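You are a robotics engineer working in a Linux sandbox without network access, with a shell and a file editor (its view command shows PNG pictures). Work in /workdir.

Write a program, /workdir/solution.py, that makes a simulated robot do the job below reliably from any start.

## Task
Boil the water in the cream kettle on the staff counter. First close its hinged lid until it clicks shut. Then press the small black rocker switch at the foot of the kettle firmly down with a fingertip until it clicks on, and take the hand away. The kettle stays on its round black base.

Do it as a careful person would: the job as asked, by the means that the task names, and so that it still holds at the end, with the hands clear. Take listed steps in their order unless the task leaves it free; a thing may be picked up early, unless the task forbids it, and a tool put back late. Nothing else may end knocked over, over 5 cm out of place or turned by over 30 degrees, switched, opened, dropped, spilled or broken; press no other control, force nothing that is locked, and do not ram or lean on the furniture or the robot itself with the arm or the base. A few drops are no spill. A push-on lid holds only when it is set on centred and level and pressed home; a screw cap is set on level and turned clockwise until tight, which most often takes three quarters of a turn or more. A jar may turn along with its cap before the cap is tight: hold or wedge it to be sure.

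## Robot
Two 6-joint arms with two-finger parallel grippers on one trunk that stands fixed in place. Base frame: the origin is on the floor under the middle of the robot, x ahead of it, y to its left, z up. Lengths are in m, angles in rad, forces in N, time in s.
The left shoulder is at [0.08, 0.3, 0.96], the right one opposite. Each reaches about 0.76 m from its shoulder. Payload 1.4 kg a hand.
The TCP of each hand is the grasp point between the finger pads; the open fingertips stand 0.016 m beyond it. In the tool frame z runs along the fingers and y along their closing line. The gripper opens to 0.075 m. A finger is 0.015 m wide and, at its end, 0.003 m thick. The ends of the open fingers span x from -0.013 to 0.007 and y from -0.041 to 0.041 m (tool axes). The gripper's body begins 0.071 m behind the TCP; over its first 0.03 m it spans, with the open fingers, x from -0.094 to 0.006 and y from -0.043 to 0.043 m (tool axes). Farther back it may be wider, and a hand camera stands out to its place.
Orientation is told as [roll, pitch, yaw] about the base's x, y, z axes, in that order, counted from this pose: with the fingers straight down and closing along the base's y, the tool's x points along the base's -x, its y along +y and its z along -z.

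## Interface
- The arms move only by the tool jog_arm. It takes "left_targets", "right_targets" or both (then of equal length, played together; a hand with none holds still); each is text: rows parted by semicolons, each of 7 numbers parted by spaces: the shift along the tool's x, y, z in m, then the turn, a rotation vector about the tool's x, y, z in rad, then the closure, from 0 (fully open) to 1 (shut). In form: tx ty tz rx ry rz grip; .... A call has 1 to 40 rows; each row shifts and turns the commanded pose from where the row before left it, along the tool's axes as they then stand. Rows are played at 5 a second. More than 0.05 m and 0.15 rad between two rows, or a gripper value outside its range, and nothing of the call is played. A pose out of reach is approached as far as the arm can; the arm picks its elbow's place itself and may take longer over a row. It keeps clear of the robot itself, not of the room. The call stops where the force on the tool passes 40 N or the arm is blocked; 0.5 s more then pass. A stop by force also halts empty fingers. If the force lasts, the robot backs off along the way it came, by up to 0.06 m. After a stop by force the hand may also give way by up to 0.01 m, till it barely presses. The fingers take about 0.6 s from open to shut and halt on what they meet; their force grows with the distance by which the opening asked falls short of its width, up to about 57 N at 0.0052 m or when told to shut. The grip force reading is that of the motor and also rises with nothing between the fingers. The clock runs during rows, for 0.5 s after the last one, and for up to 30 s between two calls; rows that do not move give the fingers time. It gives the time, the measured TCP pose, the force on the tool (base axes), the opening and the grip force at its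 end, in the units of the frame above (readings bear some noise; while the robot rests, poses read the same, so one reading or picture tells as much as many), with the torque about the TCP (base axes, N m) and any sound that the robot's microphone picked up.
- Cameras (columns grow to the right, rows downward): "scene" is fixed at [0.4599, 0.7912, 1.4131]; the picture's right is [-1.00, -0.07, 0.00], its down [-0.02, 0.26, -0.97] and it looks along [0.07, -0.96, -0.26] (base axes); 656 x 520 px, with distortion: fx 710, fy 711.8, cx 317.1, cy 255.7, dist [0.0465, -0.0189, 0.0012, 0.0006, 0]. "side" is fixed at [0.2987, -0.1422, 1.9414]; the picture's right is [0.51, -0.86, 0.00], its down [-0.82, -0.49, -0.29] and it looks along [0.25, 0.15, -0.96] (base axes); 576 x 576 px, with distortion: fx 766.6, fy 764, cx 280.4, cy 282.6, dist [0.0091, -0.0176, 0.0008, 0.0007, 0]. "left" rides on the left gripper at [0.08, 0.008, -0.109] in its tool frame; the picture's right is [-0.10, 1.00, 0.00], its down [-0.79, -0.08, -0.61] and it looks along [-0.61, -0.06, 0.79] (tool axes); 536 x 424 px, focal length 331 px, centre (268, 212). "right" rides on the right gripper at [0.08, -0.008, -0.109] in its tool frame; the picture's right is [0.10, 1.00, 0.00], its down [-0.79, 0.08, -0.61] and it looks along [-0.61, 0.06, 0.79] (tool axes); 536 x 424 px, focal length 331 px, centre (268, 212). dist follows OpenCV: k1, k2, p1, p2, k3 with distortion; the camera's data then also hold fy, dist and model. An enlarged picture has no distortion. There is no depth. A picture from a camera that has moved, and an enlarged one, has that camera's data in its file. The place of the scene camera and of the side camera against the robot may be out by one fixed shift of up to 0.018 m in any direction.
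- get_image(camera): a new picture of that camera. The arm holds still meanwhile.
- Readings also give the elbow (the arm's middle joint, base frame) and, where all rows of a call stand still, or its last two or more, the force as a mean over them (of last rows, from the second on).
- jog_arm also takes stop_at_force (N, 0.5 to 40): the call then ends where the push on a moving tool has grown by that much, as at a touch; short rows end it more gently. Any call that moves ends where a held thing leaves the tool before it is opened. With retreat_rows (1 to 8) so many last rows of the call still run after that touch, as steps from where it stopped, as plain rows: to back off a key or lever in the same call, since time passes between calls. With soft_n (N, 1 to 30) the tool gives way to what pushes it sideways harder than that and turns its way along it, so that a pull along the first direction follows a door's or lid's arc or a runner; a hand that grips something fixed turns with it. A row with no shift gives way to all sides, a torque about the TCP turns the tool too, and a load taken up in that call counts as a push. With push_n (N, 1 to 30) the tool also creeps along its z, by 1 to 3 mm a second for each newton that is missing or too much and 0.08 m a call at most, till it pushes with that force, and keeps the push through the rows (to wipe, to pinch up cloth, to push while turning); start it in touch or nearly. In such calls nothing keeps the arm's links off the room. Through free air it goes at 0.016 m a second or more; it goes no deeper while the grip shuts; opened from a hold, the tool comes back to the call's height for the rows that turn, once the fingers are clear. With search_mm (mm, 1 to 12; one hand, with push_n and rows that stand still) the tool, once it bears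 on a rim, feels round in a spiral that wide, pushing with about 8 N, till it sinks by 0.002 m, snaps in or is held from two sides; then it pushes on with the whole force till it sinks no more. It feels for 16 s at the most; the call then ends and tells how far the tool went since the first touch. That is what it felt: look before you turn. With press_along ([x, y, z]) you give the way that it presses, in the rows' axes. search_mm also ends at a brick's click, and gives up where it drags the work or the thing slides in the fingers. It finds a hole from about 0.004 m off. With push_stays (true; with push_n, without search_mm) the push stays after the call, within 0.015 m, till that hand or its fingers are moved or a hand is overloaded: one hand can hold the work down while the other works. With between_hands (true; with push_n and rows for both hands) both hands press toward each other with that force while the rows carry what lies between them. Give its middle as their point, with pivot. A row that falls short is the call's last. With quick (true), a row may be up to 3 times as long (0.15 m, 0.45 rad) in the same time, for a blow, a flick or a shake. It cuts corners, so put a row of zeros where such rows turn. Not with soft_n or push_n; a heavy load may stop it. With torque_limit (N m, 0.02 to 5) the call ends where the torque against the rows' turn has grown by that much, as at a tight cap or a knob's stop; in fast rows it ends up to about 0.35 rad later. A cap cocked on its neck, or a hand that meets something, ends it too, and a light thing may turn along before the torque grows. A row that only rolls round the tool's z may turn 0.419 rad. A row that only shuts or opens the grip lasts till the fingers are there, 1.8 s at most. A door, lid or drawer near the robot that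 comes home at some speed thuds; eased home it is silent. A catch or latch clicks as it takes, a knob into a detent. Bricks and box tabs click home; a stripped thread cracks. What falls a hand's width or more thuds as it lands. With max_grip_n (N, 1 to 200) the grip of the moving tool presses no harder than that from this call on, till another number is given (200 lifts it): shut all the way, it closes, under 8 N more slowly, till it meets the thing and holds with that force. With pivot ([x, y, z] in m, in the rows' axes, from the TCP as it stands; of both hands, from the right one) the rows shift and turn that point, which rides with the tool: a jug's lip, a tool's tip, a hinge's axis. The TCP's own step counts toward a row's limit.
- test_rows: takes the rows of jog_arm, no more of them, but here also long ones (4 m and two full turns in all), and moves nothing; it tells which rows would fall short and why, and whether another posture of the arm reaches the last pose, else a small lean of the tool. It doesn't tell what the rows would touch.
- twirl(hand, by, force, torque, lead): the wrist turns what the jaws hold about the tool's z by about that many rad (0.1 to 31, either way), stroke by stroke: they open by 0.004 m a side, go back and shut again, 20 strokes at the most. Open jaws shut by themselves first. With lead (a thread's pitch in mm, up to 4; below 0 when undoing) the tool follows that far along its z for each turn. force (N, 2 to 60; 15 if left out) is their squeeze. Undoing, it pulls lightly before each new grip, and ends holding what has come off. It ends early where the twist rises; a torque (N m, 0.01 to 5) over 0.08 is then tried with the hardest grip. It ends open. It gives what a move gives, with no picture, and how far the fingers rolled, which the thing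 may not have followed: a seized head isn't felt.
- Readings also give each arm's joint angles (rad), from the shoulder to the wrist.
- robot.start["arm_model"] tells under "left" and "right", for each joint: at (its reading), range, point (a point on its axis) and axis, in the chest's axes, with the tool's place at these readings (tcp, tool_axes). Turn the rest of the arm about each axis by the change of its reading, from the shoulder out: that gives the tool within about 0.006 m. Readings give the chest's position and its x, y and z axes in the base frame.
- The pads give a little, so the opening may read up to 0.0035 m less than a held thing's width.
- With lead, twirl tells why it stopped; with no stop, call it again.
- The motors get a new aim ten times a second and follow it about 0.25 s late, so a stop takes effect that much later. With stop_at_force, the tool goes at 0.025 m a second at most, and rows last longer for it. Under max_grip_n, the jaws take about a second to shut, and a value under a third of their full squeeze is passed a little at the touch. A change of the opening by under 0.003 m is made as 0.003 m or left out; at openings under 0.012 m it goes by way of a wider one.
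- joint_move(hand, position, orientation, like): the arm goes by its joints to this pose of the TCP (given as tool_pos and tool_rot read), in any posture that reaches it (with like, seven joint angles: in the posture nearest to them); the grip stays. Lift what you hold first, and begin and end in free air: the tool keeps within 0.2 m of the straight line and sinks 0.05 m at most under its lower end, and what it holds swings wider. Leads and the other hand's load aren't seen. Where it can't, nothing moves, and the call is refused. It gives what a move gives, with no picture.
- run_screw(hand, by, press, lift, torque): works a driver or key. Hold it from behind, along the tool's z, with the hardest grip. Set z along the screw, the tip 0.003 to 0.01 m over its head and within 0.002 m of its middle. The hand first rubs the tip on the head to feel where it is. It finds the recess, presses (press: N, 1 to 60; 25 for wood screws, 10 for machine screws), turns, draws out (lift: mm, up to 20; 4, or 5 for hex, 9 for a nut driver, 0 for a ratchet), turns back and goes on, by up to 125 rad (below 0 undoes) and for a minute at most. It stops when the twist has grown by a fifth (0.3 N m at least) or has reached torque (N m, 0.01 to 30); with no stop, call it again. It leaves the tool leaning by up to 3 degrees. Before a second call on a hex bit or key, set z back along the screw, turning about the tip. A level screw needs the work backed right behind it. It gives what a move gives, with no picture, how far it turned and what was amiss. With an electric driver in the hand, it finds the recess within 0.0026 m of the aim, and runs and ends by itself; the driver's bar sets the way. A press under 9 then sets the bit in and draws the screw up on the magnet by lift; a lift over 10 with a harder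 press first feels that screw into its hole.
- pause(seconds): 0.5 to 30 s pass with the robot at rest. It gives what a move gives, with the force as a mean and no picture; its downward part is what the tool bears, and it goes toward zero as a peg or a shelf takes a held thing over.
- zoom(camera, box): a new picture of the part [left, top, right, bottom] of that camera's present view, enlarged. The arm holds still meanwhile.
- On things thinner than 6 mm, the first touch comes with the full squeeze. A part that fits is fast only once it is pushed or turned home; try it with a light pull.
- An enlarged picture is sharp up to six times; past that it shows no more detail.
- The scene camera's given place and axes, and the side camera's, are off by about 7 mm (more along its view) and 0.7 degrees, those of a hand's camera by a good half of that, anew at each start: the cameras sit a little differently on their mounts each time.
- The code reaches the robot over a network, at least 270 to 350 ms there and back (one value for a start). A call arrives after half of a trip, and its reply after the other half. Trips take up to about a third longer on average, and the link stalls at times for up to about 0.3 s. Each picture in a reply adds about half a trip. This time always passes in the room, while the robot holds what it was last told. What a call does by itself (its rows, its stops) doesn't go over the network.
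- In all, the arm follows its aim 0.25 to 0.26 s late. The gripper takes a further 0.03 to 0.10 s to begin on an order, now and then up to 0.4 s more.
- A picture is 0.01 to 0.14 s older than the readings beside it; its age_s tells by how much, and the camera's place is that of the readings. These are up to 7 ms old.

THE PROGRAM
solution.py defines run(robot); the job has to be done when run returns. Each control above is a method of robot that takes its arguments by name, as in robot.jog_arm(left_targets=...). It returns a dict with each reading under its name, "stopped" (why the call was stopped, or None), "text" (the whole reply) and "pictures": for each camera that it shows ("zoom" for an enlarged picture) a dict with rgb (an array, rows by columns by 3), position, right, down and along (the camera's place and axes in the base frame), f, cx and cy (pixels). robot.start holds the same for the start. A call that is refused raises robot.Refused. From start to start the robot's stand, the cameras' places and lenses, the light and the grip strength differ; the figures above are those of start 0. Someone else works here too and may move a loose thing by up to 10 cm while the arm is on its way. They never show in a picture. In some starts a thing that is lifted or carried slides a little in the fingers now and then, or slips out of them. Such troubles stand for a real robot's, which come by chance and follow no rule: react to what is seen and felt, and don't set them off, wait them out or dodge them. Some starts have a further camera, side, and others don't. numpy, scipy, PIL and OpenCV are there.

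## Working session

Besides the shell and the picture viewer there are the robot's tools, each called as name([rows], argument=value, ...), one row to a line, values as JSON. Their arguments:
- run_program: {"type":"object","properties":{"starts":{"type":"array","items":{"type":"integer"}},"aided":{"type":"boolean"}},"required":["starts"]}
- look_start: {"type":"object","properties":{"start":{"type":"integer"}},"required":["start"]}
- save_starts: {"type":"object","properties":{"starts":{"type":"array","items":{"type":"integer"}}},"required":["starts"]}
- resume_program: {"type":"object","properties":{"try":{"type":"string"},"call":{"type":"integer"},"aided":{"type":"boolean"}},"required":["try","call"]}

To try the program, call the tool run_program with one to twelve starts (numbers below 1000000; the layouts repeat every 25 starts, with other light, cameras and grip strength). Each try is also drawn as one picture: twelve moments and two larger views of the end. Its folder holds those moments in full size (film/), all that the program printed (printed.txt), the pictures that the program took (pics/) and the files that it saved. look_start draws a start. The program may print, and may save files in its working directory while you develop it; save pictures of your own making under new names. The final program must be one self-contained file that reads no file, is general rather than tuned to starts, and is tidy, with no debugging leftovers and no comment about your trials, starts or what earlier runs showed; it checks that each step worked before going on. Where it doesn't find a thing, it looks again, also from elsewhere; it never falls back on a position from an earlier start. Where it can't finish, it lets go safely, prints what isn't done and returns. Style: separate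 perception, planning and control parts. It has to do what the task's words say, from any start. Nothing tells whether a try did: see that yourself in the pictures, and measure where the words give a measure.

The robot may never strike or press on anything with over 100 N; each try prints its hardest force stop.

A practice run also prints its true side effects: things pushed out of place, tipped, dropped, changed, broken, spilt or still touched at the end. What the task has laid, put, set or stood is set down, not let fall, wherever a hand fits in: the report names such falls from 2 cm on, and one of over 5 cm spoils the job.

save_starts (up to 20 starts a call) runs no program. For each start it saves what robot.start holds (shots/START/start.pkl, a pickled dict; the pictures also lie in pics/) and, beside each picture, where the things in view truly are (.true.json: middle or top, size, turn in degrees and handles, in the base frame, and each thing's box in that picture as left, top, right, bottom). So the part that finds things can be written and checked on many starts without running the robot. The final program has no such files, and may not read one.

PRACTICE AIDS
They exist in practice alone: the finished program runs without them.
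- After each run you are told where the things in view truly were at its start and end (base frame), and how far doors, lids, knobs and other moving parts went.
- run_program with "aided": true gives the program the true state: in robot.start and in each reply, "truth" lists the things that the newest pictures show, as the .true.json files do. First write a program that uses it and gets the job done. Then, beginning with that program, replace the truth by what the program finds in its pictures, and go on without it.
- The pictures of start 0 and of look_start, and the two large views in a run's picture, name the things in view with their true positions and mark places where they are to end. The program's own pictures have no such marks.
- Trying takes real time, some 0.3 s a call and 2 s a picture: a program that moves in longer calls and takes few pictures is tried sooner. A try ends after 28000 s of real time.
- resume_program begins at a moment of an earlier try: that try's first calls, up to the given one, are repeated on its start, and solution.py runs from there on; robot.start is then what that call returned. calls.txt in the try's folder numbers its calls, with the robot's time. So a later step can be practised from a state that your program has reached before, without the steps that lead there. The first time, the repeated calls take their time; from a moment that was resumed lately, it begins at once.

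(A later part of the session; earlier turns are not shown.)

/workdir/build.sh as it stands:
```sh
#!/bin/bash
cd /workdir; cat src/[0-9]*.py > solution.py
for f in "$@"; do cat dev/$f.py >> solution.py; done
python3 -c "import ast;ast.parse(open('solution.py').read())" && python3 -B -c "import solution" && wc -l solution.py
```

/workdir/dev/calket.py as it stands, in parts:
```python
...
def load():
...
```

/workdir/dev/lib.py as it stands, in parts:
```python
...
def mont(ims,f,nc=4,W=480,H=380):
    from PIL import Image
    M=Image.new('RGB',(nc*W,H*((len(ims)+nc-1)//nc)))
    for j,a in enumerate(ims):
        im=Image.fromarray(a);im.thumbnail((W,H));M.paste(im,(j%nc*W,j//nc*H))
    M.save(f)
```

View /workdir/runs/015_start4853/film.png

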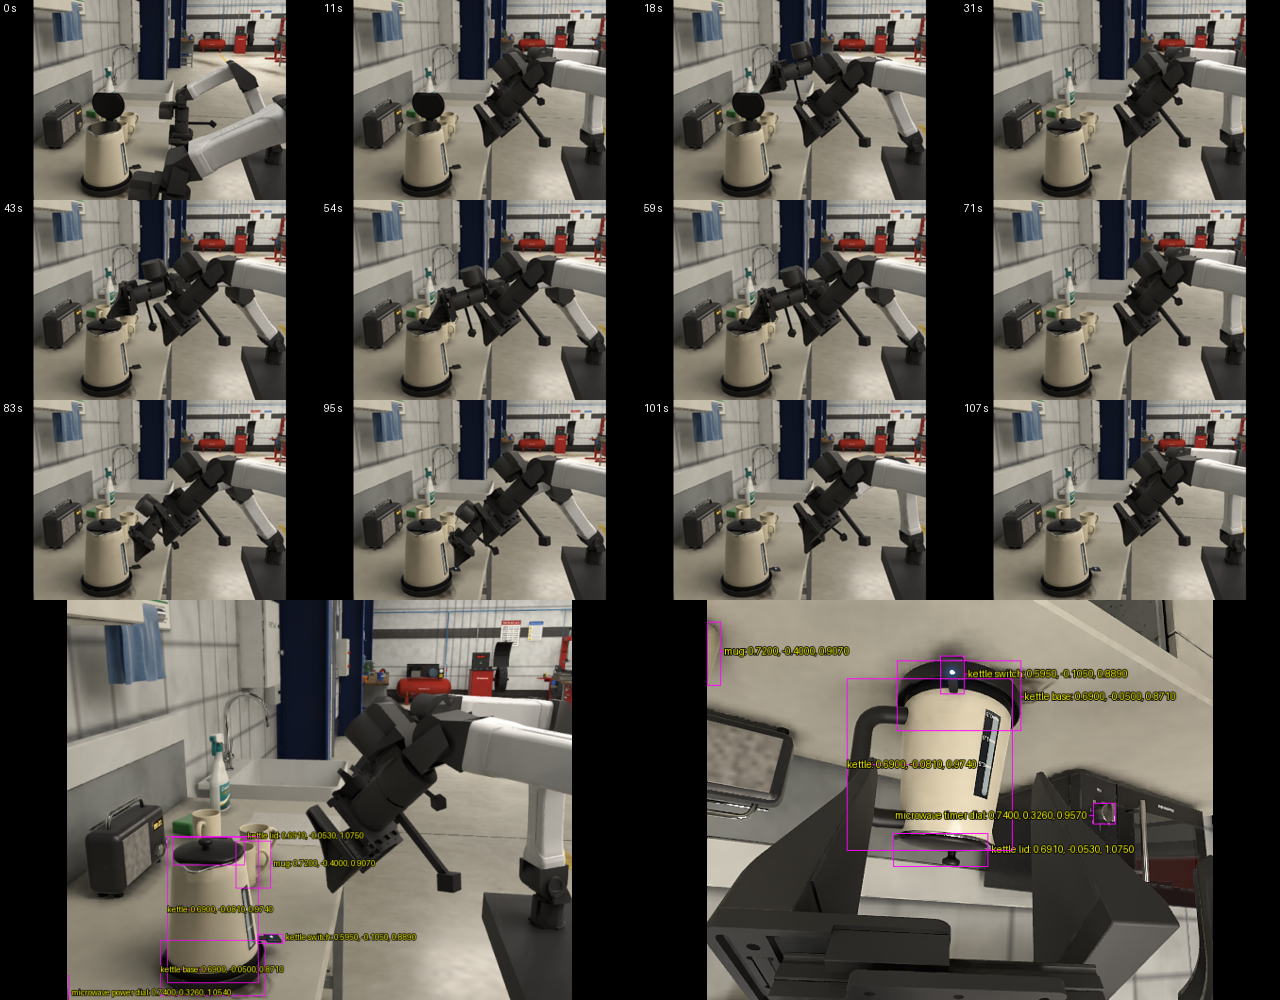

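run_program(starts=[62,713,2564,7315,15066,38917,92268,211119,405570,590021,777772,948123])

```text
start 62: the program ran to its end; ended at 102 s after 75 calls; force stops 0; side effects: none; picture: runs/016_start62/film.png
truly, at the start (base frame, m): kettle lid middle [0.691, -0.053, 1.132], turned to 81.8 degrees (shut 0.0, open 82.0); kettle switch middle [0.593, -0.055, 0.898], turned to -0.0 degrees (shut 0.0, open 14.0); mug middle [0.72, -0.35, 0.907], turned -155.0 degrees; microwave timer dial middle [0.74, 0.377, 0.957], turned to 0.0 degrees (shut 0.0, open 300.0); mug middle [0.72, -0.5, 0.907], turned -129.0 degrees; microwave power dial middle [0.74, 0.377, 1.054], turned to 180.0 degrees (shut 0.0, open 180.0); kettle middle [0.69, -0.031, 0.974], turned -90.0 degrees; kettle base middle [0.69, 0.0, 0.871], turned -90.0 degrees; spoon drawer middle [0.718, 0.55, 0.718], slid to 0.0 (shut 0.0, open 0.36)
truly, at the end (base frame, m): kettle lid middle [0.691, -0.003, 1.075], turned to -0.0 degrees (shut 0.0, open 82.0); kettle switch middle [0.595, -0.055, 0.889], turned to 14.0 degrees (shut 0.0, open 14.0); kettle middle [0.69, -0.031, 0.974], turned -90.0 degrees; kettle base middle [0.69, 0.0, 0.871], turned -90.0 degrees; microwave power dial middle [0.74, 0.377, 1.054], turned to 180.0 degrees (shut 0.0, open 180.0); mug middle [0.72, -0.35, 0.907], turned -155.0 degrees; microwave timer dial middle [0.74, 0.377, 0.957], turned to 0.0 degrees (shut 0.0, open 300.0)
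truly, parts that move: kettle lid turns from 0 (shut) to 82 (open) degrees: 81.8 at the start, -0 to 81.8 on the way, -0 at the end; kettle switch turns from 0 (shut) to 14 (open) degrees: -0 at the start, -0 to 14 on the way, 14 at the end; microwave timer dial turns from 0 (shut) to 300 (open) degrees: 0 at the start, 0 to 0 on the way, 0 at the end; microwave power dial turns from 0 (shut) to 180 (open) degrees: 180 at the start, 180 to 180 on the way, 180 at the end; spoon drawer slides from 0 (shut) to 360 (open) mm: 0 at the start, 0 to 0 on the way, 0 at the end
Done: the lid is latched, the kettle is switched on and the hands are clear.

start 713: the program ran to its end; ended at 106 s after 76 calls; force stops 0; side effects: none; picture: runs/016_start713/film.png
truly, at the start (base frame, m): kettle lid middle [0.691, -0.003, 1.132], turned to 81.8 degrees (shut 0.0, open 82.0); kettle switch middle [0.593, -0.005, 0.898], turned to -0.0 degrees (shut 0.0, open 14.0); mug middle [0.72, -0.3, 0.907], turned -155.0 degrees; mug middle [0.72, -0.45, 0.907], turned -129.0 degrees; microwave timer dial middle [0.74, 0.427, 0.957], turned to 0.0 degrees (shut 0.0, open 300.0); kettle base middle [0.69, 0.05, 0.871], turned -90.0 degrees; microwave power dial middle [0.74, 0.427, 1.054], turned to 180.0 degrees (shut 0.0, open 180.0); kettle middle [0.69, 0.019, 0.974], turned -90.0 degrees
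truly, at the end (base frame, m): kettle lid middle [0.691, 0.047, 1.075], turned to -0.0 degrees (shut 0.0, open 82.0); kettle switch middle [0.595, -0.005, 0.889], turned to 14.0 degrees (shut 0.0, open 14.0); kettle middle [0.69, 0.019, 0.974], turned -90.0 degrees; kettle base middle [0.69, 0.05, 0.871], turned -90.0 degrees; mug middle [0.72, -0.3, 0.907], turned -155.0 degrees; microwave power dial middle [0.74, 0.427, 1.054], turned to 180.0 degrees (shut 0.0, open 180.0); microwave timer dial middle [0.74, 0.427, 0.957], turned to 0.0 degrees (shut 0.0, open 300.0)
truly, parts that move: kettle lid turns from 0 (shut) to 82 (open) degrees: 81.8 at the start, -0 to 81.8 on the way, -0 at the end; kettle switch turns from 0 (shut) to 14 (open) degrees: -0 at the start, -0 to 14 on the way, 14 at the end; microwave timer dial turns from 0 (shut) to 300 (open) degrees: 0 at the start, 0 to 0 on the way, 0 at the end; microwave power dial turns from 0 (shut) to 180 (open) degrees: 180 at the start, 180 to 180 on the way, 180 at the end
Done: the lid is latched, the kettle is switched on and the hands are clear.

start 2564: the program ran to its end; ended at 107 s after 77 calls; force stops 0; side effects: none; picture: runs/016_start2564/film.png
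truly, at the start (base frame, m): kettle lid middle [0.691, -0.053, 1.132], turned to 81.8 degrees (shut 0.0, open 82.0); kettle switch middle [0.593, -0.055, 0.898], turned to -0.0 degrees (shut 0.0, open 14.0); mug middle [0.72, -0.35, 0.907], turned -155.0 degrees; microwave timer dial middle [0.74, 0.377, 0.957], turned to 0.0 degrees (shut 0.0, open 300.0); mug middle [0.72, -0.5, 0.907], turned -129.0 degrees; microwave power dial middle [0.74, 0.377, 1.054], turned to 180.0 degrees (shut 0.0, open 180.0); kettle middle [0.69, -0.031, 0.974], turned -90.0 degrees; kettle base middle [0.69, 0.0, 0.871], turned -90.0 degrees; spoon drawer middle [0.718, 0.55, 0.718], slid to 0.0 (shut 0.0, open 0.36)
truly, at the end (base frame, m): kettle lid middle [0.691, -0.003, 1.075], turned to -0.0 degrees (shut 0.0, open 82.0); kettle switch middle [0.595, -0.055, 0.889], turned to 14.0 degrees (shut 0.0, open 14.0); kettle middle [0.69, -0.031, 0.974], turned -90.0 degrees; kettle base middle [0.69, 0.0, 0.871], turned -90.0 degrees; microwave power dial middle [0.74, 0.377, 1.054], turned to 180.0 degrees (shut 0.0, open 180.0); mug middle [0.72, -0.35, 0.907], turned -155.0 degrees; microwave timer dial middle [0.74, 0.377, 0.957], turned to 0.0 degrees (shut 0.0, open 300.0)
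truly, parts that move: kettle lid turns from 0 (shut) to 82 (open) degrees: 81.8 at the start, -0 to 81.8 on the way, -0 at the end; kettle switch turns from 0 (shut) to 14 (open) degrees: -0 at the start, -0 to 14 on the way, 14 at the end; microwave timer dial turns from 0 (shut) to 300 (open) degrees: 0 at the start, 0 to 0 on the way, 0 at the end; microwave power dial turns from 0 (shut) to 180 (open) degrees: 180 at the start, 180 to 180 on the way, 180 at the end; spoon drawer slides from 0 (shut) to 360 (open) mm: 0 at the start, 0 to 0 on the way, 0 at the end
Done: the lid is latched, the kettle is switched on and the hands are clear.

start 7315: the program ran to its end; ended at 118 s after 86 calls; force stops 0; side effects: none; picture: runs/016_start7315/film.png
truly, at the start (base frame, m): kettle lid middle [0.691, -0.003, 1.132], turned to 81.8 degrees (shut 0.0, open 82.0); kettle switch middle [0.593, -0.005, 0.898], turned to -0.0 degrees (shut 0.0, open 14.0); mug middle [0.72, -0.3, 0.907], turned -155.0 degrees; mug middle [0.72, -0.45, 0.907], turned -129.0 degrees; microwave timer dial middle [0.74, 0.427, 0.957], turned to 0.0 degrees (shut 0.0, open 300.0); kettle base middle [0.69, 0.05, 0.871], turned -90.0 degrees; microwave power dial middle [0.74, 0.427, 1.054], turned to 180.0 degrees (shut 0.0, open 180.0); kettle middle [0.69, 0.019, 0.974], turned -90.0 degrees
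truly, at the end (base frame, m): kettle lid middle [0.691, 0.047, 1.075], turned to -0.0 degrees (shut 0.0, open 82.0); kettle switch middle [0.595, -0.005, 0.889], turned to 14.0 degrees (shut 0.0, open 14.0); kettle middle [0.69, 0.019, 0.974], turned -90.0 degrees; kettle base middle [0.69, 0.05, 0.871], turned -90.0 degrees; mug middle [0.72, -0.3, 0.907], turned -155.0 degrees; microwave power dial middle [0.74, 0.427, 1.054], turned to 180.0 degrees (shut 0.0, open 180.0); microwave timer dial middle [0.74, 0.427, 0.957], turned to 0.0 degrees (shut 0.0, open 300.0)
truly, parts that move: kettle lid turns from 0 (shut) to 82 (open) degrees: 81.8 at the start, -0 to 81.8 on the way, -0 at the end; kettle switch turns from 0 (shut) to 14 (open) degrees: -0 at the start, -0 to 14 on the way, 14 at the end; microwave timer dial turns from 0 (shut) to 300 (open) degrees: 0 at the start, 0 to 0 on the way, 0 at the end; microwave power dial turns from 0 (shut) to 180 (open) degrees: 180 at the start, 180 to 180 on the way, 180 at the end
While trying to swing the lid down, the kettle didn't show where it had been; looking again.
Done: the lid is latched, the kettle is switched on and the hands are clear.

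start 15066: the program ran to its end; ended at 104 s after 76 calls; force stops 0; side effects: none; picture: runs/016_start15066/film.png
truly, at the start (base frame, m): kettle lid middle [0.691, -0.053, 1.132], turned to 81.8 degrees (shut 0.0, open 82.0); kettle switch middle [0.593, -0.055, 0.898], turned to -0.0 degrees (shut 0.0, open 14.0); mug middle [0.72, -0.35, 0.907], turned -155.0 degrees; microwave timer dial middle [0.74, 0.377, 0.957], turned to 0.0 degrees (shut 0.0, open 300.0); mug middle [0.72, -0.5, 0.907], turned -129.0 degrees; microwave power dial middle [0.74, 0.377, 1.054], turned to 180.0 degrees (shut 0.0, open 180.0); kettle middle [0.69, -0.031, 0.974], turned -90.0 degrees; kettle base middle [0.69, 0.0, 0.871], turned -90.0 degrees; spoon drawer middle [0.718, 0.55, 0.718], slid to 0.0 (shut 0.0, open 0.36)
truly, at the end (base frame, m): kettle lid middle [0.691, -0.003, 1.075], turned to -0.0 degrees (shut 0.0, open 82.0); kettle switch middle [0.595, -0.055, 0.889], turned to 14.0 degrees (shut 0.0, open 14.0); kettle middle [0.69, -0.031, 0.974], turned -90.0 degrees; kettle base middle [0.69, 0.0, 0.871], turned -90.0 degrees; microwave power dial middle [0.74, 0.377, 1.054], turned to 180.0 degrees (shut 0.0, open 180.0); mug middle [0.72, -0.35, 0.907], turned -155.0 degrees; microwave timer dial middle [0.74, 0.377, 0.957], turned to 0.0 degrees (shut 0.0, open 300.0)
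truly, parts that move: kettle lid turns from 0 (shut) to 82 (open) degrees: 81.8 at the start, -0 to 81.8 on the way, -0 at the end; kettle switch turns from 0 (shut) to 14 (open) degrees: -0 at the start, -0 to 14 on the way, 14 at the end; microwave timer dial turns from 0 (shut) to 300 (open) degrees: 0 at the start, 0 to 0 on the way, 0 at the end; microwave power dial turns from 0 (shut) to 180 (open) degrees: 180 at the start, 180 to 180 on the way, 180 at the end; spoon drawer slides from 0 (shut) to 360 (open) mm: 0 at the start, 0 to 0 on the way, 0 at the end
Done: the lid is latched, the kettle is switched on and the hands are clear.

start 38917: the program ran to its end; ended at 102 s after 77 calls; force stops 0; side effects: none; picture: runs/016_start38917/film.png
truly, at the start (base frame, m): kettle lid middle [0.691, -0.053, 1.132], turned to 81.8 degrees (shut 0.0, open 82.0); kettle switch middle [0.593, -0.055, 0.898], turned to -0.0 degrees (shut 0.0, open 14.0); mug middle [0.72, -0.35, 0.907], turned -155.0 degrees; microwave timer dial middle [0.74, 0.377, 0.957], turned to 0.0 degrees (shut 0.0, open 300.0); mug middle [0.72, -0.5, 0.907], turned -129.0 degrees; microwave power dial middle [0.74, 0.377, 1.054], turned to 180.0 degrees (shut 0.0, open 180.0); kettle middle [0.69, -0.031, 0.974], turned -90.0 degrees; kettle base middle [0.69, 0.0, 0.871], turned -90.0 degrees; spoon drawer middle [0.718, 0.55, 0.718], slid to 0.0 (shut 0.0, open 0.36)
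truly, at the end (base frame, m): kettle lid middle [0.691, -0.003, 1.075], turned to -0.0 degrees (shut 0.0, open 82.0); kettle switch middle [0.595, -0.055, 0.889], turned to 14.0 degrees (shut 0.0, open 14.0); kettle middle [0.69, -0.031, 0.974], turned -90.0 degrees; kettle base middle [0.69, 0.0, 0.871], turned -90.0 degrees; microwave power dial middle [0.74, 0.377, 1.054], turned to 180.0 degrees (shut 0.0, open 180.0); mug middle [0.72, -0.35, 0.907], turned -155.0 degrees; microwave timer dial middle [0.74, 0.377, 0.957], turned to 0.0 degrees (shut 0.0, open 300.0)
truly, parts that move: kettle lid turns from 0 (shut) to 82 (open) degrees: 81.8 at the start, -0 to 81.8 on the way, -0 at the end; kettle switch turns from 0 (shut) to 14 (open) degrees: -0 at the start, -0 to 14 on the way, 14 at the end; microwave timer dial turns from 0 (shut) to 300 (open) degrees: 0 at the start, 0 to 0 on the way, 0 at the end; microwave power dial turns from 0 (shut) to 180 (open) degrees: 180 at the start, 180 to 180 on the way, 180 at the end; spoon drawer slides from 0 (shut) to 360 (open) mm: 0 at the start, 0 to 0 on the way, 0 at the end
Done: the lid is latched, the kettle is switched on and the hands are clear.

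start 92268: the program ran to its end; ended at 103 s after 75 calls; force stops 0; side effects: none; picture: runs/016_start92268/film.png
truly, at the start (base frame, m): kettle lid middle [0.691, -0.053, 1.132], turned to 81.8 degrees (shut 0.0, open 82.0); kettle switch middle [0.593, -0.055, 0.898], turned to -0.0 degrees (shut 0.0, open 14.0); mug middle [0.72, -0.35, 0.907], turned -155.0 degrees; microwave timer dial middle [0.74, 0.377, 0.957], turned to 0.0 degrees (shut 0.0, open 300.0); mug middle [0.72, -0.5, 0.907], turned -129.0 degrees; microwave power dial middle [0.74, 0.377, 1.054], turned to 180.0 degrees (shut 0.0, open 180.0); kettle middle [0.69, -0.031, 0.974], turned -90.0 degrees; kettle base middle [0.69, 0.0, 0.871], turned -90.0 degrees; spoon drawer middle [0.718, 0.55, 0.718], slid to 0.0 (shut 0.0, open 0.36)
truly, at the end (base frame, m): kettle lid middle [0.691, -0.003, 1.075], turned to -0.0 degrees (shut 0.0, open 82.0); kettle switch middle [0.595, -0.055, 0.889], turned to 14.0 degrees (shut 0.0, open 14.0); kettle middle [0.69, -0.031, 0.974], turned -90.0 degrees; kettle base middle [0.69, 0.0, 0.871], turned -90.0 degrees; microwave power dial middle [0.74, 0.377, 1.054], turned to 180.0 degrees (shut 0.0, open 180.0); mug middle [0.72, -0.35, 0.907], turned -155.0 degrees; microwave timer dial middle [0.74, 0.377, 0.957], turned to 0.0 degrees (shut 0.0, open 300.0)
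truly, parts that move: kettle lid turns from 0 (shut) to 82 (open) degrees: 81.8 at the start, -0 to 81.8 on the way, -0 at the end; kettle switch turns from 0 (shut) to 14 (open) degrees: -0 at the start, -0 to 14 on the way, 14 at the end; microwave timer dial turns from 0 (shut) to 300 (open) degrees: 0 at the start, 0 to 0 on the way, 0 at the end; microwave power dial turns from 0 (shut) to 180 (open) degrees: 180 at the start, 180 to 180 on the way, 180 at the end; spoon drawer slides from 0 (shut) to 360 (open) mm: 0 at the start, 0 to 0 on the way, 0 at the end
Done: the lid is latched, the kettle is switched on and the hands are clear.

start 211119: the program ran to its end; ended at 108 s after 77 calls; force stops 0; side effects: none; picture: runs/016_start211119/film.png
truly, at the start (base frame, m): kettle lid middle [0.691, -0.053, 1.132], turned to 81.8 degrees (shut 0.0, open 82.0); kettle switch middle [0.593, -0.055, 0.898], turned to -0.0 degrees (shut 0.0, open 14.0); mug middle [0.72, -0.35, 0.907], turned -155.0 degrees; microwave timer dial middle [0.74, 0.377, 0.957], turned to 0.0 degrees (shut 0.0, open 300.0); mug middle [0.72, -0.5, 0.907], turned -129.0 degrees; kettle middle [0.69, -0.031, 0.974], turned -90.0 degrees; kettle base middle [0.69, 0.0, 0.871], turned -90.0 degrees; spoon drawer middle [0.718, 0.55, 0.718], slid to 0.0 (shut 0.0, open 0.36)
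truly, at the end (base frame, m): kettle lid middle [0.691, -0.003, 1.075], turned to -0.0 degrees (shut 0.0, open 82.0); kettle switch middle [0.595, -0.055, 0.889], turned to 14.0 degrees (shut 0.0, open 14.0); kettle middle [0.69, -0.031, 0.974], turned -90.0 degrees; kettle base middle [0.69, 0.0, 0.871], turned -90.0 degrees; mug middle [0.72, -0.35, 0.907], turned -155.0 degrees; microwave timer dial middle [0.74, 0.377, 0.957], turned to 0.0 degrees (shut 0.0, open 300.0)
truly, parts that move: kettle lid turns from 0 (shut) to 82 (open) degrees: 81.8 at the start, -0 to 81.8 on the way, -0 at the end; kettle switch turns from 0 (shut) to 14 (open) degrees: -0 at the start, -0 to 14 on the way, 14 at the end; microwave timer dial turns from 0 (shut) to 300 (open) degrees: 0 at the start, 0 to 0 on the way, 0 at the end; spoon drawer slides from 0 (shut) to 360 (open) mm: 0 at the start, 0 to 0 on the way, 0 at the end; microwave power dial turns from 0 (shut) to 180 (open) degrees: 180 at the start, 180 to 180 on the way, 180 at the end
Done: the lid is latched, the kettle is switched on and the hands are clear.

start 405570: the program ran to its end; ended at 110 s after 77 calls; force stops 0; side effects: none; picture: runs/016_start405570/film.png
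truly, at the start (base frame, m): kettle lid middle [0.691, -0.053, 1.132], turned to 81.8 degrees (shut 0.0, open 82.0); kettle switch middle [0.593, -0.055, 0.898], turned to -0.0 degrees (shut 0.0, open 14.0); mug middle [0.72, -0.35, 0.907], turned -155.0 degrees; microwave timer dial middle [0.74, 0.377, 0.957], turned to 0.0 degrees (shut 0.0, open 300.0); mug middle [0.72, -0.5, 0.907], turned -129.0 degrees; microwave power dial middle [0.74, 0.377, 1.054], turned to 180.0 degrees (shut 0.0, open 180.0); kettle middle [0.69, -0.031, 0.974], turned -90.0 degrees; kettle base middle [0.69, 0.0, 0.871], turned -90.0 degrees; spoon drawer middle [0.718, 0.55, 0.718], slid to 0.0 (shut 0.0, open 0.36)
truly, at the end (base frame, m): kettle lid middle [0.691, -0.003, 1.075], turned to -0.0 degrees (shut 0.0, open 82.0); kettle switch middle [0.595, -0.055, 0.889], turned to 14.0 degrees (shut 0.0, open 14.0); kettle middle [0.69, -0.031, 0.974], turned -90.0 degrees; kettle base middle [0.69, 0.0, 0.871], turned -90.0 degrees; mug middle [0.72, -0.35, 0.907], turned -155.0 degrees; microwave power dial middle [0.74, 0.377, 1.054], turned to 180.0 degrees (shut 0.0, open 180.0); microwave timer dial middle [0.74, 0.377, 0.957], turned to 0.0 degrees (shut 0.0, open 300.0)
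truly, parts that move: kettle lid turns from 0 (shut) to 82 (open) degrees: 81.8 at the start, -0 to 81.8 on the way, -0 at the end; kettle switch turns from 0 (shut) to 14 (open) degrees: -0 at the start, -0 to 14 on the way, 14 at the end; microwave timer dial turns from 0 (shut) to 300 (open) degrees: 0 at the start, 0 to 0 on the way, 0 at the end; microwave power dial turns from 0 (shut) to 180 (open) degrees: 180 at the start, 180 to 180 on the way, 180 at the end; spoon drawer slides from 0 (shut) to 360 (open) mm: 0 at the start, 0 to 0 on the way, 0 at the end
Done: the lid is latched, the kettle is switched on and the hands are clear.

start 590021: the program ran to its end; ended at 107 s after 78 calls; force stops 0; side effects: none; picture: runs/016_start590021/film.png
truly, at the start (base frame, m): kettle lid middle [0.691, -0.053, 1.132], turned to 81.8 degrees (shut 0.0, open 82.0); kettle switch middle [0.593, -0.055, 0.898], turned to -0.0 degrees (shut 0.0, open 14.0); mug middle [0.72, -0.35, 0.907], turned -155.0 degrees; microwave timer dial middle [0.74, 0.377, 0.957], turned to 0.0 degrees (shut 0.0, open 300.0); mug middle [0.72, -0.5, 0.907], turned -129.0 degrees; microwave power dial middle [0.74, 0.377, 1.054], turned to 180.0 degrees (shut 0.0, open 180.0); kettle middle [0.69, -0.031, 0.974], turned -90.0 degrees; kettle base middle [0.69, 0.0, 0.871], turned -90.0 degrees; spoon drawer middle [0.718, 0.55, 0.718], slid to 0.0 (shut 0.0, open 0.36)
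truly, at the end (base frame, m): kettle lid middle [0.691, -0.003, 1.075], turned to -0.0 degrees (shut 0.0, open 82.0); kettle switch middle [0.595, -0.055, 0.889], turned to 14.0 degrees (shut 0.0, open 14.0); kettle middle [0.69, -0.031, 0.974], turned -90.0 degrees; kettle base middle [0.69, 0.0, 0.871], turned -90.0 degrees; microwave power dial middle [0.74, 0.377, 1.054], turned to 180.0 degrees (shut 0.0, open 180.0); mug middle [0.72, -0.35, 0.907], turned -155.0 degrees; microwave timer dial middle [0.74, 0.377, 0.957], turned to 0.0 degrees (shut 0.0, open 300.0)
truly, parts that move: kettle lid turns from 0 (shut) to 82 (open) degrees: 81.8 at the start, -0 to 81.8 on the way, -0 at the end; kettle switch turns from 0 (shut) to 14 (open) degrees: -0 at the start, -0 to 14 on the way, 14 at the end; microwave timer dial turns from 0 (shut) to 300 (open) degrees: 0 at the start, 0 to 0 on the way, 0 at the end; microwave power dial turns from 0 (shut) to 180 (open) degrees: 180 at the start, 180 to 180 on the way, 180 at the end; spoon drawer slides from 0 (shut) to 360 (open) mm: 0 at the start, 0 to 0 on the way, 0 at the end
Done: the lid is latched, the kettle is switched on and the hands are clear.

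start 777772: the program ran to its end; ended at 108 s after 77 calls; force stops 0; side effects: none; picture: runs/016_start777772/film.png
truly, at the start (base frame, m): kettle lid middle [0.691, -0.053, 1.132], turned to 81.8 degrees (shut 0.0, open 82.0); kettle switch middle [0.593, -0.055, 0.898], turned to -0.0 degrees (shut 0.0, open 14.0); mug middle [0.72, -0.35, 0.907], turned -155.0 degrees; microwave timer dial middle [0.74, 0.377, 0.957], turned to 0.0 degrees (shut 0.0, open 300.0); mug middle [0.72, -0.5, 0.907], turned -129.0 degrees; microwave power dial middle [0.74, 0.377, 1.054], turned to 180.0 degrees (shut 0.0, open 180.0); kettle middle [0.69, -0.031, 0.974], turned -90.0 degrees; kettle base middle [0.69, 0.0, 0.871], turned -90.0 degrees; spoon drawer middle [0.718, 0.55, 0.718], slid to 0.0 (shut 0.0, open 0.36)
truly, at the end (base frame, m): kettle lid middle [0.691, -0.003, 1.075], turned to -0.0 degrees (shut 0.0, open 82.0); kettle switch middle [0.595, -0.055, 0.889], turned to 14.0 degrees (shut 0.0, open 14.0); kettle middle [0.69, -0.031, 0.974], turned -90.0 degrees; kettle base middle [0.69, 0.0, 0.871], turned -90.0 degrees; microwave power dial middle [0.74, 0.377, 1.054], turned to 180.0 degrees (shut 0.0, open 180.0); mug middle [0.72, -0.35, 0.907], turned -155.0 degrees; microwave timer dial middle [0.74, 0.377, 0.957], turned to 0.0 degrees (shut 0.0, open 300.0)
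truly, parts that move: kettle lid turns from 0 (shut) to 82 (open) degrees: 81.8 at the start, -0 to 81.8 on the way, -0 at the end; kettle switch turns from 0 (shut) to 14 (open) degrees: -0 at the start, -0 to 14 on the way, 14 at the end; microwave timer dial turns from 0 (shut) to 300 (open) degrees: 0 at the start, 0 to 0 on the way, 0 at the end; microwave power dial turns from 0 (shut) to 180 (open) degrees: 180 at the start, 180 to 180 on the way, 180 at the end; spoon drawer slides from 0 (shut) to 360 (open) mm: 0 at the start, 0 to 0 on the way, 0 at the end
Done: the lid is latched, the kettle is switched on and the hands are clear.

start 948123: the program ran to its end; ended at 101 s after 74 calls; force stops 0; side effects: none; picture: runs/016_start948123/film.png
truly, at the start (base frame, m): kettle lid middle [0.691, -0.053, 1.132], turned to 81.8 degrees (shut 0.0, open 82.0); kettle switch middle [0.593, -0.055, 0.898], turned to -0.0 degrees (shut 0.0, open 14.0); mug middle [0.72, -0.35, 0.907], turned -155.0 degrees; microwave timer dial middle [0.74, 0.377, 0.957], turned to 0.0 degrees (shut 0.0, open 300.0); mug middle [0.72, -0.5, 0.907], turned -129.0 degrees; microwave power dial middle [0.74, 0.377, 1.054], turned to 180.0 degrees (shut 0.0, open 180.0); kettle middle [0.69, -0.031, 0.974], turned -90.0 degrees; kettle base middle [0.69, 0.0, 0.871], turned -90.0 degrees; spoon drawer middle [0.718, 0.55, 0.718], slid to 0.0 (shut 0.0, open 0.36)
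truly, at the end (base frame, m): kettle lid middle [0.691, -0.003, 1.075], turned to -0.0 degrees (shut 0.0, open 82.0); kettle switch middle [0.595, -0.055, 0.889], turned to 14.0 degrees (shut 0.0, open 14.0); kettle middle [0.69, -0.031, 0.974], turned -90.0 degrees; kettle base middle [0.69, 0.0, 0.871], turned -90.0 degrees; microwave power dial middle [0.74, 0.377, 1.054], turned to 180.0 degrees (shut 0.0, open 180.0); microwave timer dial middle [0.74, 0.377, 0.957], turned to 0.0 degrees (shut 0.0, open 300.0); mug middle [0.72, -0.35, 0.907], turned -155.0 degrees
truly, parts that move: kettle lid turns from 0 (shut) to 82 (open) degrees: 81.8 at the start, -0 to 81.8 on the way, -0 at the end; kettle switch turns from 0 (shut) to 14 (open) degrees: -0 at the start, -0 to 14 on the way, 14 at the end; microwave timer dial turns from 0 (shut) to 300 (open) degrees: 0 at the start, 0 to 0 on the way, 0 at the end; microwave power dial turns from 0 (shut) to 180 (open) degrees: 180 at the start, 180 to 180 on the way, 180 at the end; spoon drawer slides from 0 (shut) to 360 (open) mm: 0 at the start, 0 to 0 on the way, 0 at the end
Done: the lid is latched, the kettle is switched on and the hands are clear.
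```

```bash
cd /workdir && cp solution.py dev/final_v1.txt && head -24 runs/016_start7315/calls.txt; ls runs/016_start7315/pics | head -40; cat $(ls runs/016_start7315/pics/*.json | sed -n 6p)
```

```text
1 3.4 s jog_arm
2 6.2 s jog_arm
3 6.5 s get_image
4 9.7 s jog_arm
5 10.0 s get_image
6 10.6 s zoom
7 12.0 s jog_arm
8 12.3 s get_image
9 13.6 s zoom
10 16.7 s jog_arm
11 17.1 s get_image
12 19.1 s jog_arm
13 20.9 s jog_arm
14 23.4 s jog_arm
15 24.7 s jog_arm
16 25.0 s get_image
17 25.5 s zoom
18 27.0 s jog_arm
19 27.3 s get_image
20 27.8 s zoom
21 30.5 s jog_arm
22 30.8 s get_image
23 31.3 s get_image
24 34.0 s jog_arm
000_left.json
000_left.png
000_right.json
000_right.png
000_scene.json
000_scene.png
000_side.json
000_side.png
004_right.json
004_right.png
006_right.json
006_right.png
007_zoom.json
007_zoom.png
010_left.json
010_left.png
011_zoom.json
011_zoom.png
013_right.json
013_right.png
020_right.json
020_right.png
021_zoom.json
021_zoom.png
023_left.json
023_left.png
024_zoom.json
024_zoom.png
027_left.json
027_left.png
028_right.json
028_right.png
030_left.json
030_left.png
031_right.json
031_right.png
039_right.json
039_right.png
040_zoom.json
040_zoom.png
{"position": [0.3307, -0.1518, 1.1543], "right": [-0.5652, 0.8229, -0.0577], "down": [0.1615, 0.179, 0.9705], "along": [0.809, 0.5392, -0.2341], "f": 331.0, "cx": 268.0, "cy": 212.0, "age_s": 0.027}
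```

```bash
cd /workdir/dev && python3 -B - <<'E'
from lib import *
from PIL import Image
d='/workdir/runs/016_start7315/pics/'
mont([np.array(Image.open(d+n+'.png').convert('RGB')) for n in ['004_right','006_right','007_zoom','010_left','011_zoom','013_right','027_left','028_right']],'/workdir/pics/t10.png',4,420,340)
for n in ['006_right','013_right','020_right','028_right']: print(open(d+n+'.json').read()[:60])
E
cd /workdir && ./build.sh hooks
```

```text
{"position": [0.3307, -0.1518, 1.1543], "right": [-0.5652, 0
{"position": [0.3307, -0.1518, 1.1544], "right": [-0.5651, 0
{"position": [0.3514, -0.1444, 1.1244], "right": [-0.5584, 0
{"position": [0.4515, -0.1671, 1.1199], "right": [-0.4828, 0
996 solution.py
```

View /workdir/pics/t10.png

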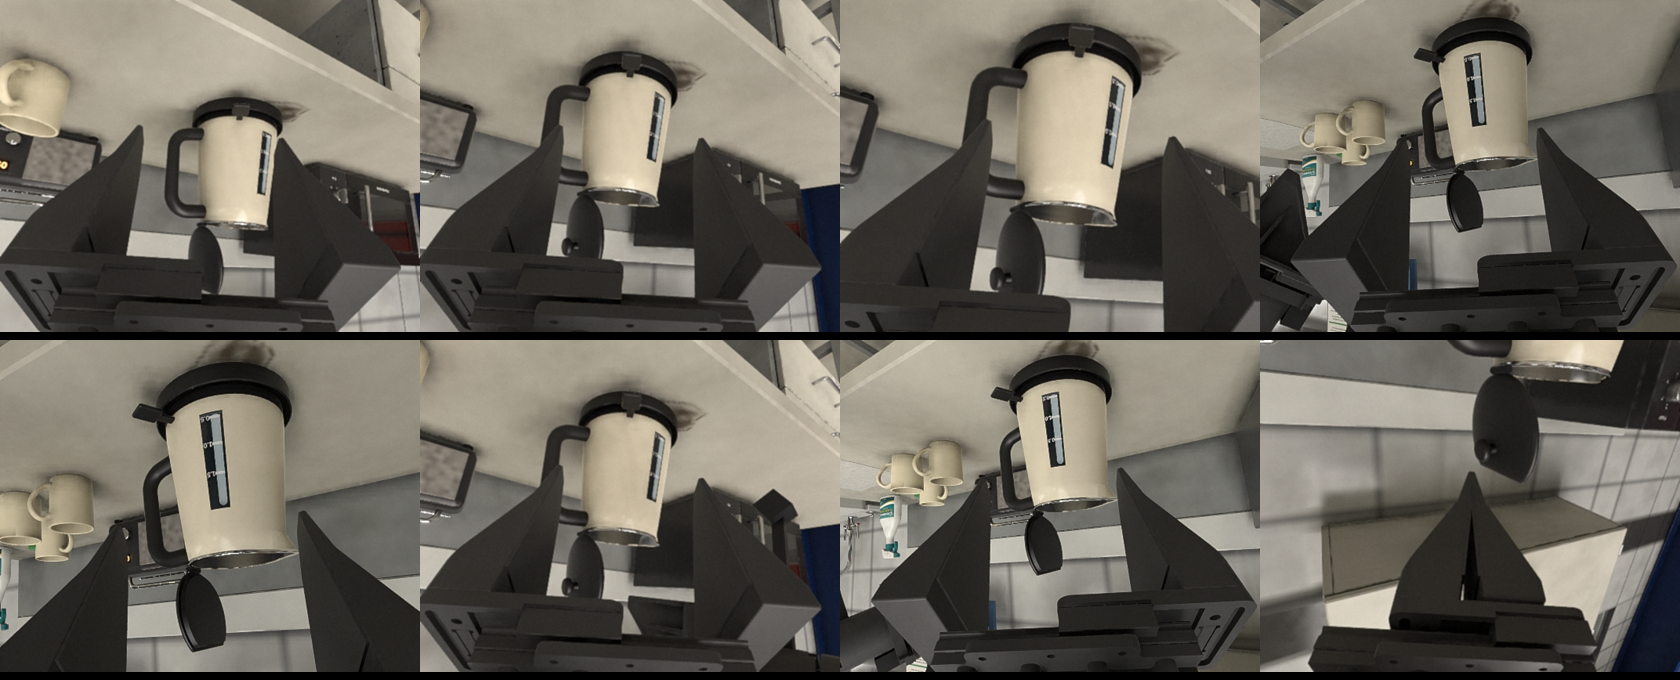

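run_program(starts=[7315], aided=true)

```text
start 7315: the program ran to its end; ended at 103 s after 75 calls; force stops 0; side effects: none; picture: runs/017_start7315/film.png
truly, at the start (base frame, m): kettle lid middle [0.691, -0.003, 1.132], turned to 81.8 degrees (shut 0.0, open 82.0); kettle switch middle [0.593, -0.005, 0.898], turned to -0.0 degrees (shut 0.0, open 14.0); mug middle [0.72, -0.3, 0.907], turned -155.0 degrees; mug middle [0.72, -0.45, 0.907], turned -129.0 degrees; microwave timer dial middle [0.74, 0.427, 0.957], turned to 0.0 degrees (shut 0.0, open 300.0); kettle base middle [0.69, 0.05, 0.871], turned -90.0 degrees; microwave power dial middle [0.74, 0.427, 1.054], turned to 180.0 degrees (shut 0.0, open 180.0); kettle middle [0.69, 0.019, 0.974], turned -90.0 degrees
truly, at the end (base frame, m): kettle lid middle [0.691, 0.046, 1.075], turned to -0.0 degrees (shut 0.0, open 82.0); kettle switch middle [0.595, -0.005, 0.889], turned to 14.0 degrees (shut 0.0, open 14.0); kettle middle [0.69, 0.018, 0.974], turned -90.0 degrees; kettle base middle [0.69, 0.05, 0.871], turned -90.0 degrees; mug middle [0.72, -0.3, 0.907], turned -155.0 degrees; microwave power dial middle [0.74, 0.427, 1.054], turned to 180.0 degrees (shut 0.0, open 180.0); microwave timer dial middle [0.74, 0.427, 0.957], turned to 0.0 degrees (shut 0.0, open 300.0)
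truly, parts that move: kettle lid turns from 0 (shut) to 82 (open) degrees: 81.8 at the start, -0 to 81.8 on the way, -0 at the end; kettle switch turns from 0 (shut) to 14 (open) degrees: -0 at the start, -0 to 14 on the way, 14 at the end; microwave timer dial turns from 0 (shut) to 300 (open) degrees: 0 at the start, 0 to 0 on the way, 0 at the end; microwave power dial turns from 0 (shut) to 180 (open) degrees: 180 at the start, 180 to 180 on the way, 180 at the end
Done: the lid is latched, the kettle is switched on and the hands are clear.
| swing r5 | latch l20 [ 28.2  18.2 225.3] 16.0N c1 [ 43.2  15.7 217.4] | switch r48 sw[111.    0.2  40.2] 4.5N c1 sw[111.9   0.6  30.6] t 102.3
```

```bash
cd /workdir && sed -n '1,/switch_route/p' runs/017_start7315/trace.txt | cut -c1-190; python3 - <<'E'
import pickle,numpy as np
L=pickle.load(open('runs/017_start7315/log.pkl','rb'))
for e in L:
    if e[0]=='fit': print(e[1]['mounts']);break
for f in L:
    if f[0]=='jog_arm' and 44<f[2]['t']<75: print(f[2]['t'],f[2]['left_tool_pos'],f[2]['left_tool_rot'],f[2]['left_joint angles'],[(x.get('now'),x['centre']) for x in f[2]['truth'] if x['name']=='kettle lid'])
E
```

```text
     move right 3.2 [ 401.9 -141.1 1061.1] [0.1, 0.0, -2.4] 
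     move left 6.0 [ 401.6  141.4 1061.8] [1.3, -0.1, -0.7] 
   search right f331 True 221/235 s1.5 [0.686 0.064 0.888] [90.9 81.  -0.3] [-0.  0.  0.] [ 0.7  2.  -0.7] glow 3 tip [-204.3  290.6  169.1] true 81.8 -0.0
     move right 9.2 [-142.8  247.3  208.7] [-7.0, -4.2, -7.1] 
   follow right f331 True 239/251 s1.4 [0.681 0.058 0.873] [90.7 82.7 -2. ] [-1.  0. -0.] [ 1.1  3.8 -0.7] glow 5 tip [-141.6  245.6  221.1] true 81.8 -0.0
   follow right f434 True 301/323 s0.5 [0.68  0.058 0.871] [90.8 82.4 -2.1] [-1.  0. -1.] [ 1.1  4.2 -0.8] glow 5 tip [-141.3  245.2  222.8] true 81.8 -0.0
     move left 11.5 [105.7 261.3 208.8] [-5.1, 1.1, -5.1] 
   follow left f331 True 291/295 s3.1 [0.695 0.036 0.866] [87.7 80.7 -0.2] [ 1.  0. -8.] [ 2.7 -5.5  3.7] glow 2 tip [101.8 278.1 230.8] true 81.8 -0.0
   follow left f442 True 387/396 s0.4 [0.696 0.035 0.866] [87.7 81.2  0.3] [ 1.  0. -8.] [ 2.8 -5.6  3.8] glow 2 tip [102.5 279.1 230.7] true 81.8 -0.0
swing_route ('right', 28, 5)
     move right 15.2 [-146.9  117.2  295.7] [-0.6, 0.5, 0.9] 
   stayed left True 247/252 0.5 [-0.4  0.2 -0.1] 0.0
   refine right f331 True 71/92 s1.2 [0.695 0.034 0.867] [87.8 82.1  0.3] [ 2. -3.  3.] [3.7 5.5 1.6] glow 0 tip [-148.2  117.7  288.6] true 81.8 -0.0
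     move right 18.7 [-101.1   32.1  301.4] [-10.4, -4.5, -5.9] 
   stayed left True 247/252 0.6 [-0.6  0.2 -0.1] -0.1
   refine right f331 True 104/124 s1.5 [0.693 0.037 0.867] [88.  80.6  0.3] [ 3. -5.  5.] [3.6 5.4 1. ] glow 0 tip [-105.    27.7  300.6] true 81.8 -0.0
     move right 24.9 [  3.   31.9 255.6] [3.9, 2.0, 4.3] 
     move right 26.7 [  0.6  38.  265.1] [-4.4, -3.7, -4.4] 
     move right 28.5 [-49.  125.8 279.4] [7.5, 2.8, 4.6] 
     move right 31.1 [-162.1  247.9  194.4] [-0.5, 1.0, -0.7] 
     move right 32.2 [-162.1  247.8  194.3] [-4.0, -1.4, -2.8] 
   follow right f331 True 228/270 s1.8 [0.689 0.038 0.868] [88.4  3.4  0.4] [ 4. -6.  2.] [2.3 3.9 0.6] glow 2 tip [-156.3  246.   197.6] true 2.9 0.0
   follow right f548 True 374/433 s0.5 [0.688 0.037 0.868] [88.6  3.2  1.1] [ 3. -6.  1.] [2.4 4.2 0.6] glow 4 tip [-154.9  245.9  198.7] true 2.9 0.0
     move left 34.3 [ 93.5 265.4 227.3] [-2.7, 2.0, -3.5] 
   follow left f331 True 277/287 s0.4 [0.689 0.037 0.868] [88.4  2.7 -0. ] [  5.  -4. -13.] [ 2.2 -5.5  3.1] glow 3 tip [ 93.  267.3 227.4] true 2.9 0.0
   follow left f535 True 430/471 s0.2 [0.689 0.037 0.868] [88.4  2.8  0.4] [  5.  -4. -13.] [ 2.2 -5.4  3.1] glow 2 tip [ 93.1 267.3 227.1] true 2.9 0.0
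latch_route ('left', -23, 20)
     move left 37.9 [ 54.4 100.4 257.2] [-2.7, -0.3, 0.4] 
   stayed right True 210/231 1.5 [-1.4 -0.5 -0.1] -0.1
   refine left f331 True 105/132 s2.0 [0.693 0.037 0.867] [88.9  2.   0.3] [  0.  -8. -12.] [ 2.6 -6.3  2.5] glow 0 tip [ 49.6 102.6 263.8] true 2.9 0.0
     move left 41.0 [ 24.6  24.6 249.7] [-15.7, 4.7, -7.0] 
   stayed right True 210/232 3.4 [-3.1 -1.3 -0.1] -0.4
   refine left f331 True 178/193 s1.9 [0.691 0.035 0.867] [88.4  2.6  0.2] [ -0.  -5. -10.] [ 1.9 -6.5  2.8] glow 0 tip [ 29.1  19.2 250.9] true 2.9 0.0
     move left 43.1 [ 28.3  18.3 239.5] [5.1, -1.9, 2.2] 
     move left 44.1 [ 28.2  18.2 225.3] [9.5, -1.3, 2.0] 
   stayed right True 208/232 1.6 [-1.4 -0.7 -0.1] -0.1
    F [-0.  -0.2 -2. ]
     move left 47.2 [ 23.9  21.  224.2] [9.1, -2.8, 4.6] 
    F [-0.  -0.3 -4. ]
     move left 49.8 [ 20.8  23.9 222.9] [-3.9, 1.2, 1.0] 
    F [-0.  -0.5 -6. ]
     move left 52.4 [ 21.   24.7 221.5] [-6.8, 1.7, 0.9] 
    F [-0.  -0.6 -8. ]
     move left 55.0 [ 24.2  24.1 220.7] [-4.8, 1.1, 5.5] 
    F [ -0.   -0.8 -10. ]
     move left 57.5 [ 24.6  23.6 220. ] [-3.0, 0.7, 6.8] 
    F [ -0.  -1. -12.]
     move left 59.9 [ 24.5  22.5 217.8] [-2.0, -1.8, 11.1] 
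    F [ -0.   -1.1 -14. ]
     move left 62.4 [ 25.4  23.  216.9] [-3.9, 0.6, 9.8] 
    F [ -0.   -1.3 -16. ]
     move left 64.8 [ 45.8  19.9 201.5] [-1.6, 2.7, 14.8] click
     move left 67.4 [ 43.2  15.7 217.4] [11.0, -2.0, 3.5] 
     move left 69.2 [ 32.5  28.5 250.9] [-0.5, 0.6, -2.5] 
     move left 71.0 [ 67.5 123.2 271.5] [7.7, -2.1, 2.5] 
     move left 73.0 [ 87.5 254.3 224.9] [4.1, 0.0, 1.2] 
     move right 74.0 [-155.4  245.6  198.7] [1.1, 1.6, 0.3] 
   follow right f331 True 244/306 s0.2 [0.691 0.035 0.867] [88.4  0.1  0.5] [ 2. -8.  3.] [2.3 4.2 0.7] glow 3 tip [-155.1  245.4  198.9] true -0.0 0.0
   follow right f554 True 391/456 s0.4 [0.69  0.035 0.867] [88.5  0.1  1.5] [ 1. -7.  2.] [2.4 4.5 0.7] glow 3 tip [-154.1  245.7  199.9] true -0.0 0.0
     move left 76.2 [ 88.3 254.1 224.9] [1.5, 0.7, -1.3] 
   follow left f331 True 295/324 s1.0 [0.692 0.034 0.866] [88.4  0.5 -0.1] [ 2. -7. -9.] [ 2.2 -5.4  3.2] glow 3 tip [ 88.6 259.9 221.6] true -0.0 0.0
   follow left f531 True 450/500 s0.2 [0.692 0.033 0.866] [88.4  0.2  0.3] [ 2. -7. -9.] [ 2.2 -5.4  3.2] glow 2 tip [ 88.9 260.2 221.5] true -0.0 0.0
switch_route ('right', 27, 48)
{'right': array([-0.00244738,  0.00011737,  0.00057917]), 'left': array([-0.00035968,  0.00088333, -0.00343818])}
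44.1 [0.6681, 0.079, 1.0788] [-0.008, -1.206, -0.381] [0.337, 0.7, 0.0, 0.935, 0.3, 1.52, -0.016] [(2.9, [0.691, 0.046, 1.078])]
47.2 [0.6652, 0.0748, 1.0778] [-0.002, -1.204, -0.391] [0.347, 0.693, 0.0, 0.951, 0.293, 1.529, -0.016] [(2.8, [0.691, 0.047, 1.077])]
49.8 [0.6622, 0.0718, 1.0765] [-0.024, -1.192, -0.381] [0.349, 0.693, 0.0, 0.946, 0.312, 1.518, -0.01] [(2.6, [0.691, 0.047, 1.077])]
52.4 [0.6614, 0.0721, 1.0752] [-0.033, -1.185, -0.382] [0.346, 0.693, 0.0, 0.944, 0.319, 1.504, -0.014] [(2.5, [0.691, 0.047, 1.077])]
55.0 [0.6621, 0.0753, 1.0743] [-0.042, -1.182, -0.377] [0.339, 0.695, 0.0, 0.944, 0.321, 1.491, -0.016] [(2.3, [0.691, 0.047, 1.077])]
57.5 [0.6626, 0.0758, 1.0738] [-0.037, -1.171, -0.389] [0.335, 0.707, 0.0, 0.916, 0.349, 1.482, -0.021] [(2.2, [0.691, 0.047, 1.077])]
59.9 [0.6639, 0.0757, 1.0715] [-0.034, -1.177, -0.398] [0.333, 0.705, 0.0, 0.932, 0.328, 1.477, -0.024] [(2.0, [0.691, 0.047, 1.077])]
62.4 [0.6633, 0.0766, 1.0707] [-0.037, -1.171, -0.396] [0.332, 0.707, 0.0, 0.93, 0.337, 1.473, -0.026] [(1.8, [0.691, 0.047, 1.077])]
64.8 [0.6659, 0.097, 1.056] [-0.003, -1.124, -0.384] [0.307, 0.712, 0.0, 0.941, 0.365, 1.497, -0.033] [(-0.0, [0.691, 0.047, 1.075])]
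67.4 [0.6702, 0.094, 1.0714] [0.045, -1.183, -0.389] [0.323, 0.695, 0.0, 0.958, 0.305, 1.555, -0.024] [(-0.0, [0.691, 0.046, 1.075])]
69.2 [0.658, 0.0837, 1.1045] [0.021, -1.208, -0.408] [0.337, 0.663, 0.0, 0.895, 0.374, 1.525, -0.024] [(-0.0, [0.691, 0.046, 1.075])]
71.0 [0.5644, 0.1212, 1.125] [0.014, -1.222, -0.403] [0.325, 0.206, 0.0, 1.484, 0.23, 1.511, -0.026] [(-0.0, [0.691, 0.046, 1.075])]
73.0 [0.429, 0.147, 1.086] [-0.001, -0.659, -0.4] [0.391, 0.105, 0.0, 1.382, 0.993, 1.566, -0.007] [(-0.0, [0.691, 0.046, 1.075])]
74.0 [0.429, 0.147, 1.0859] [-0.001, -0.659, -0.4] [0.391, 0.105, 0.0, 1.382, 0.995, 1.564, -0.007] [(-0.0, [0.691, 0.046, 1.075])]
```

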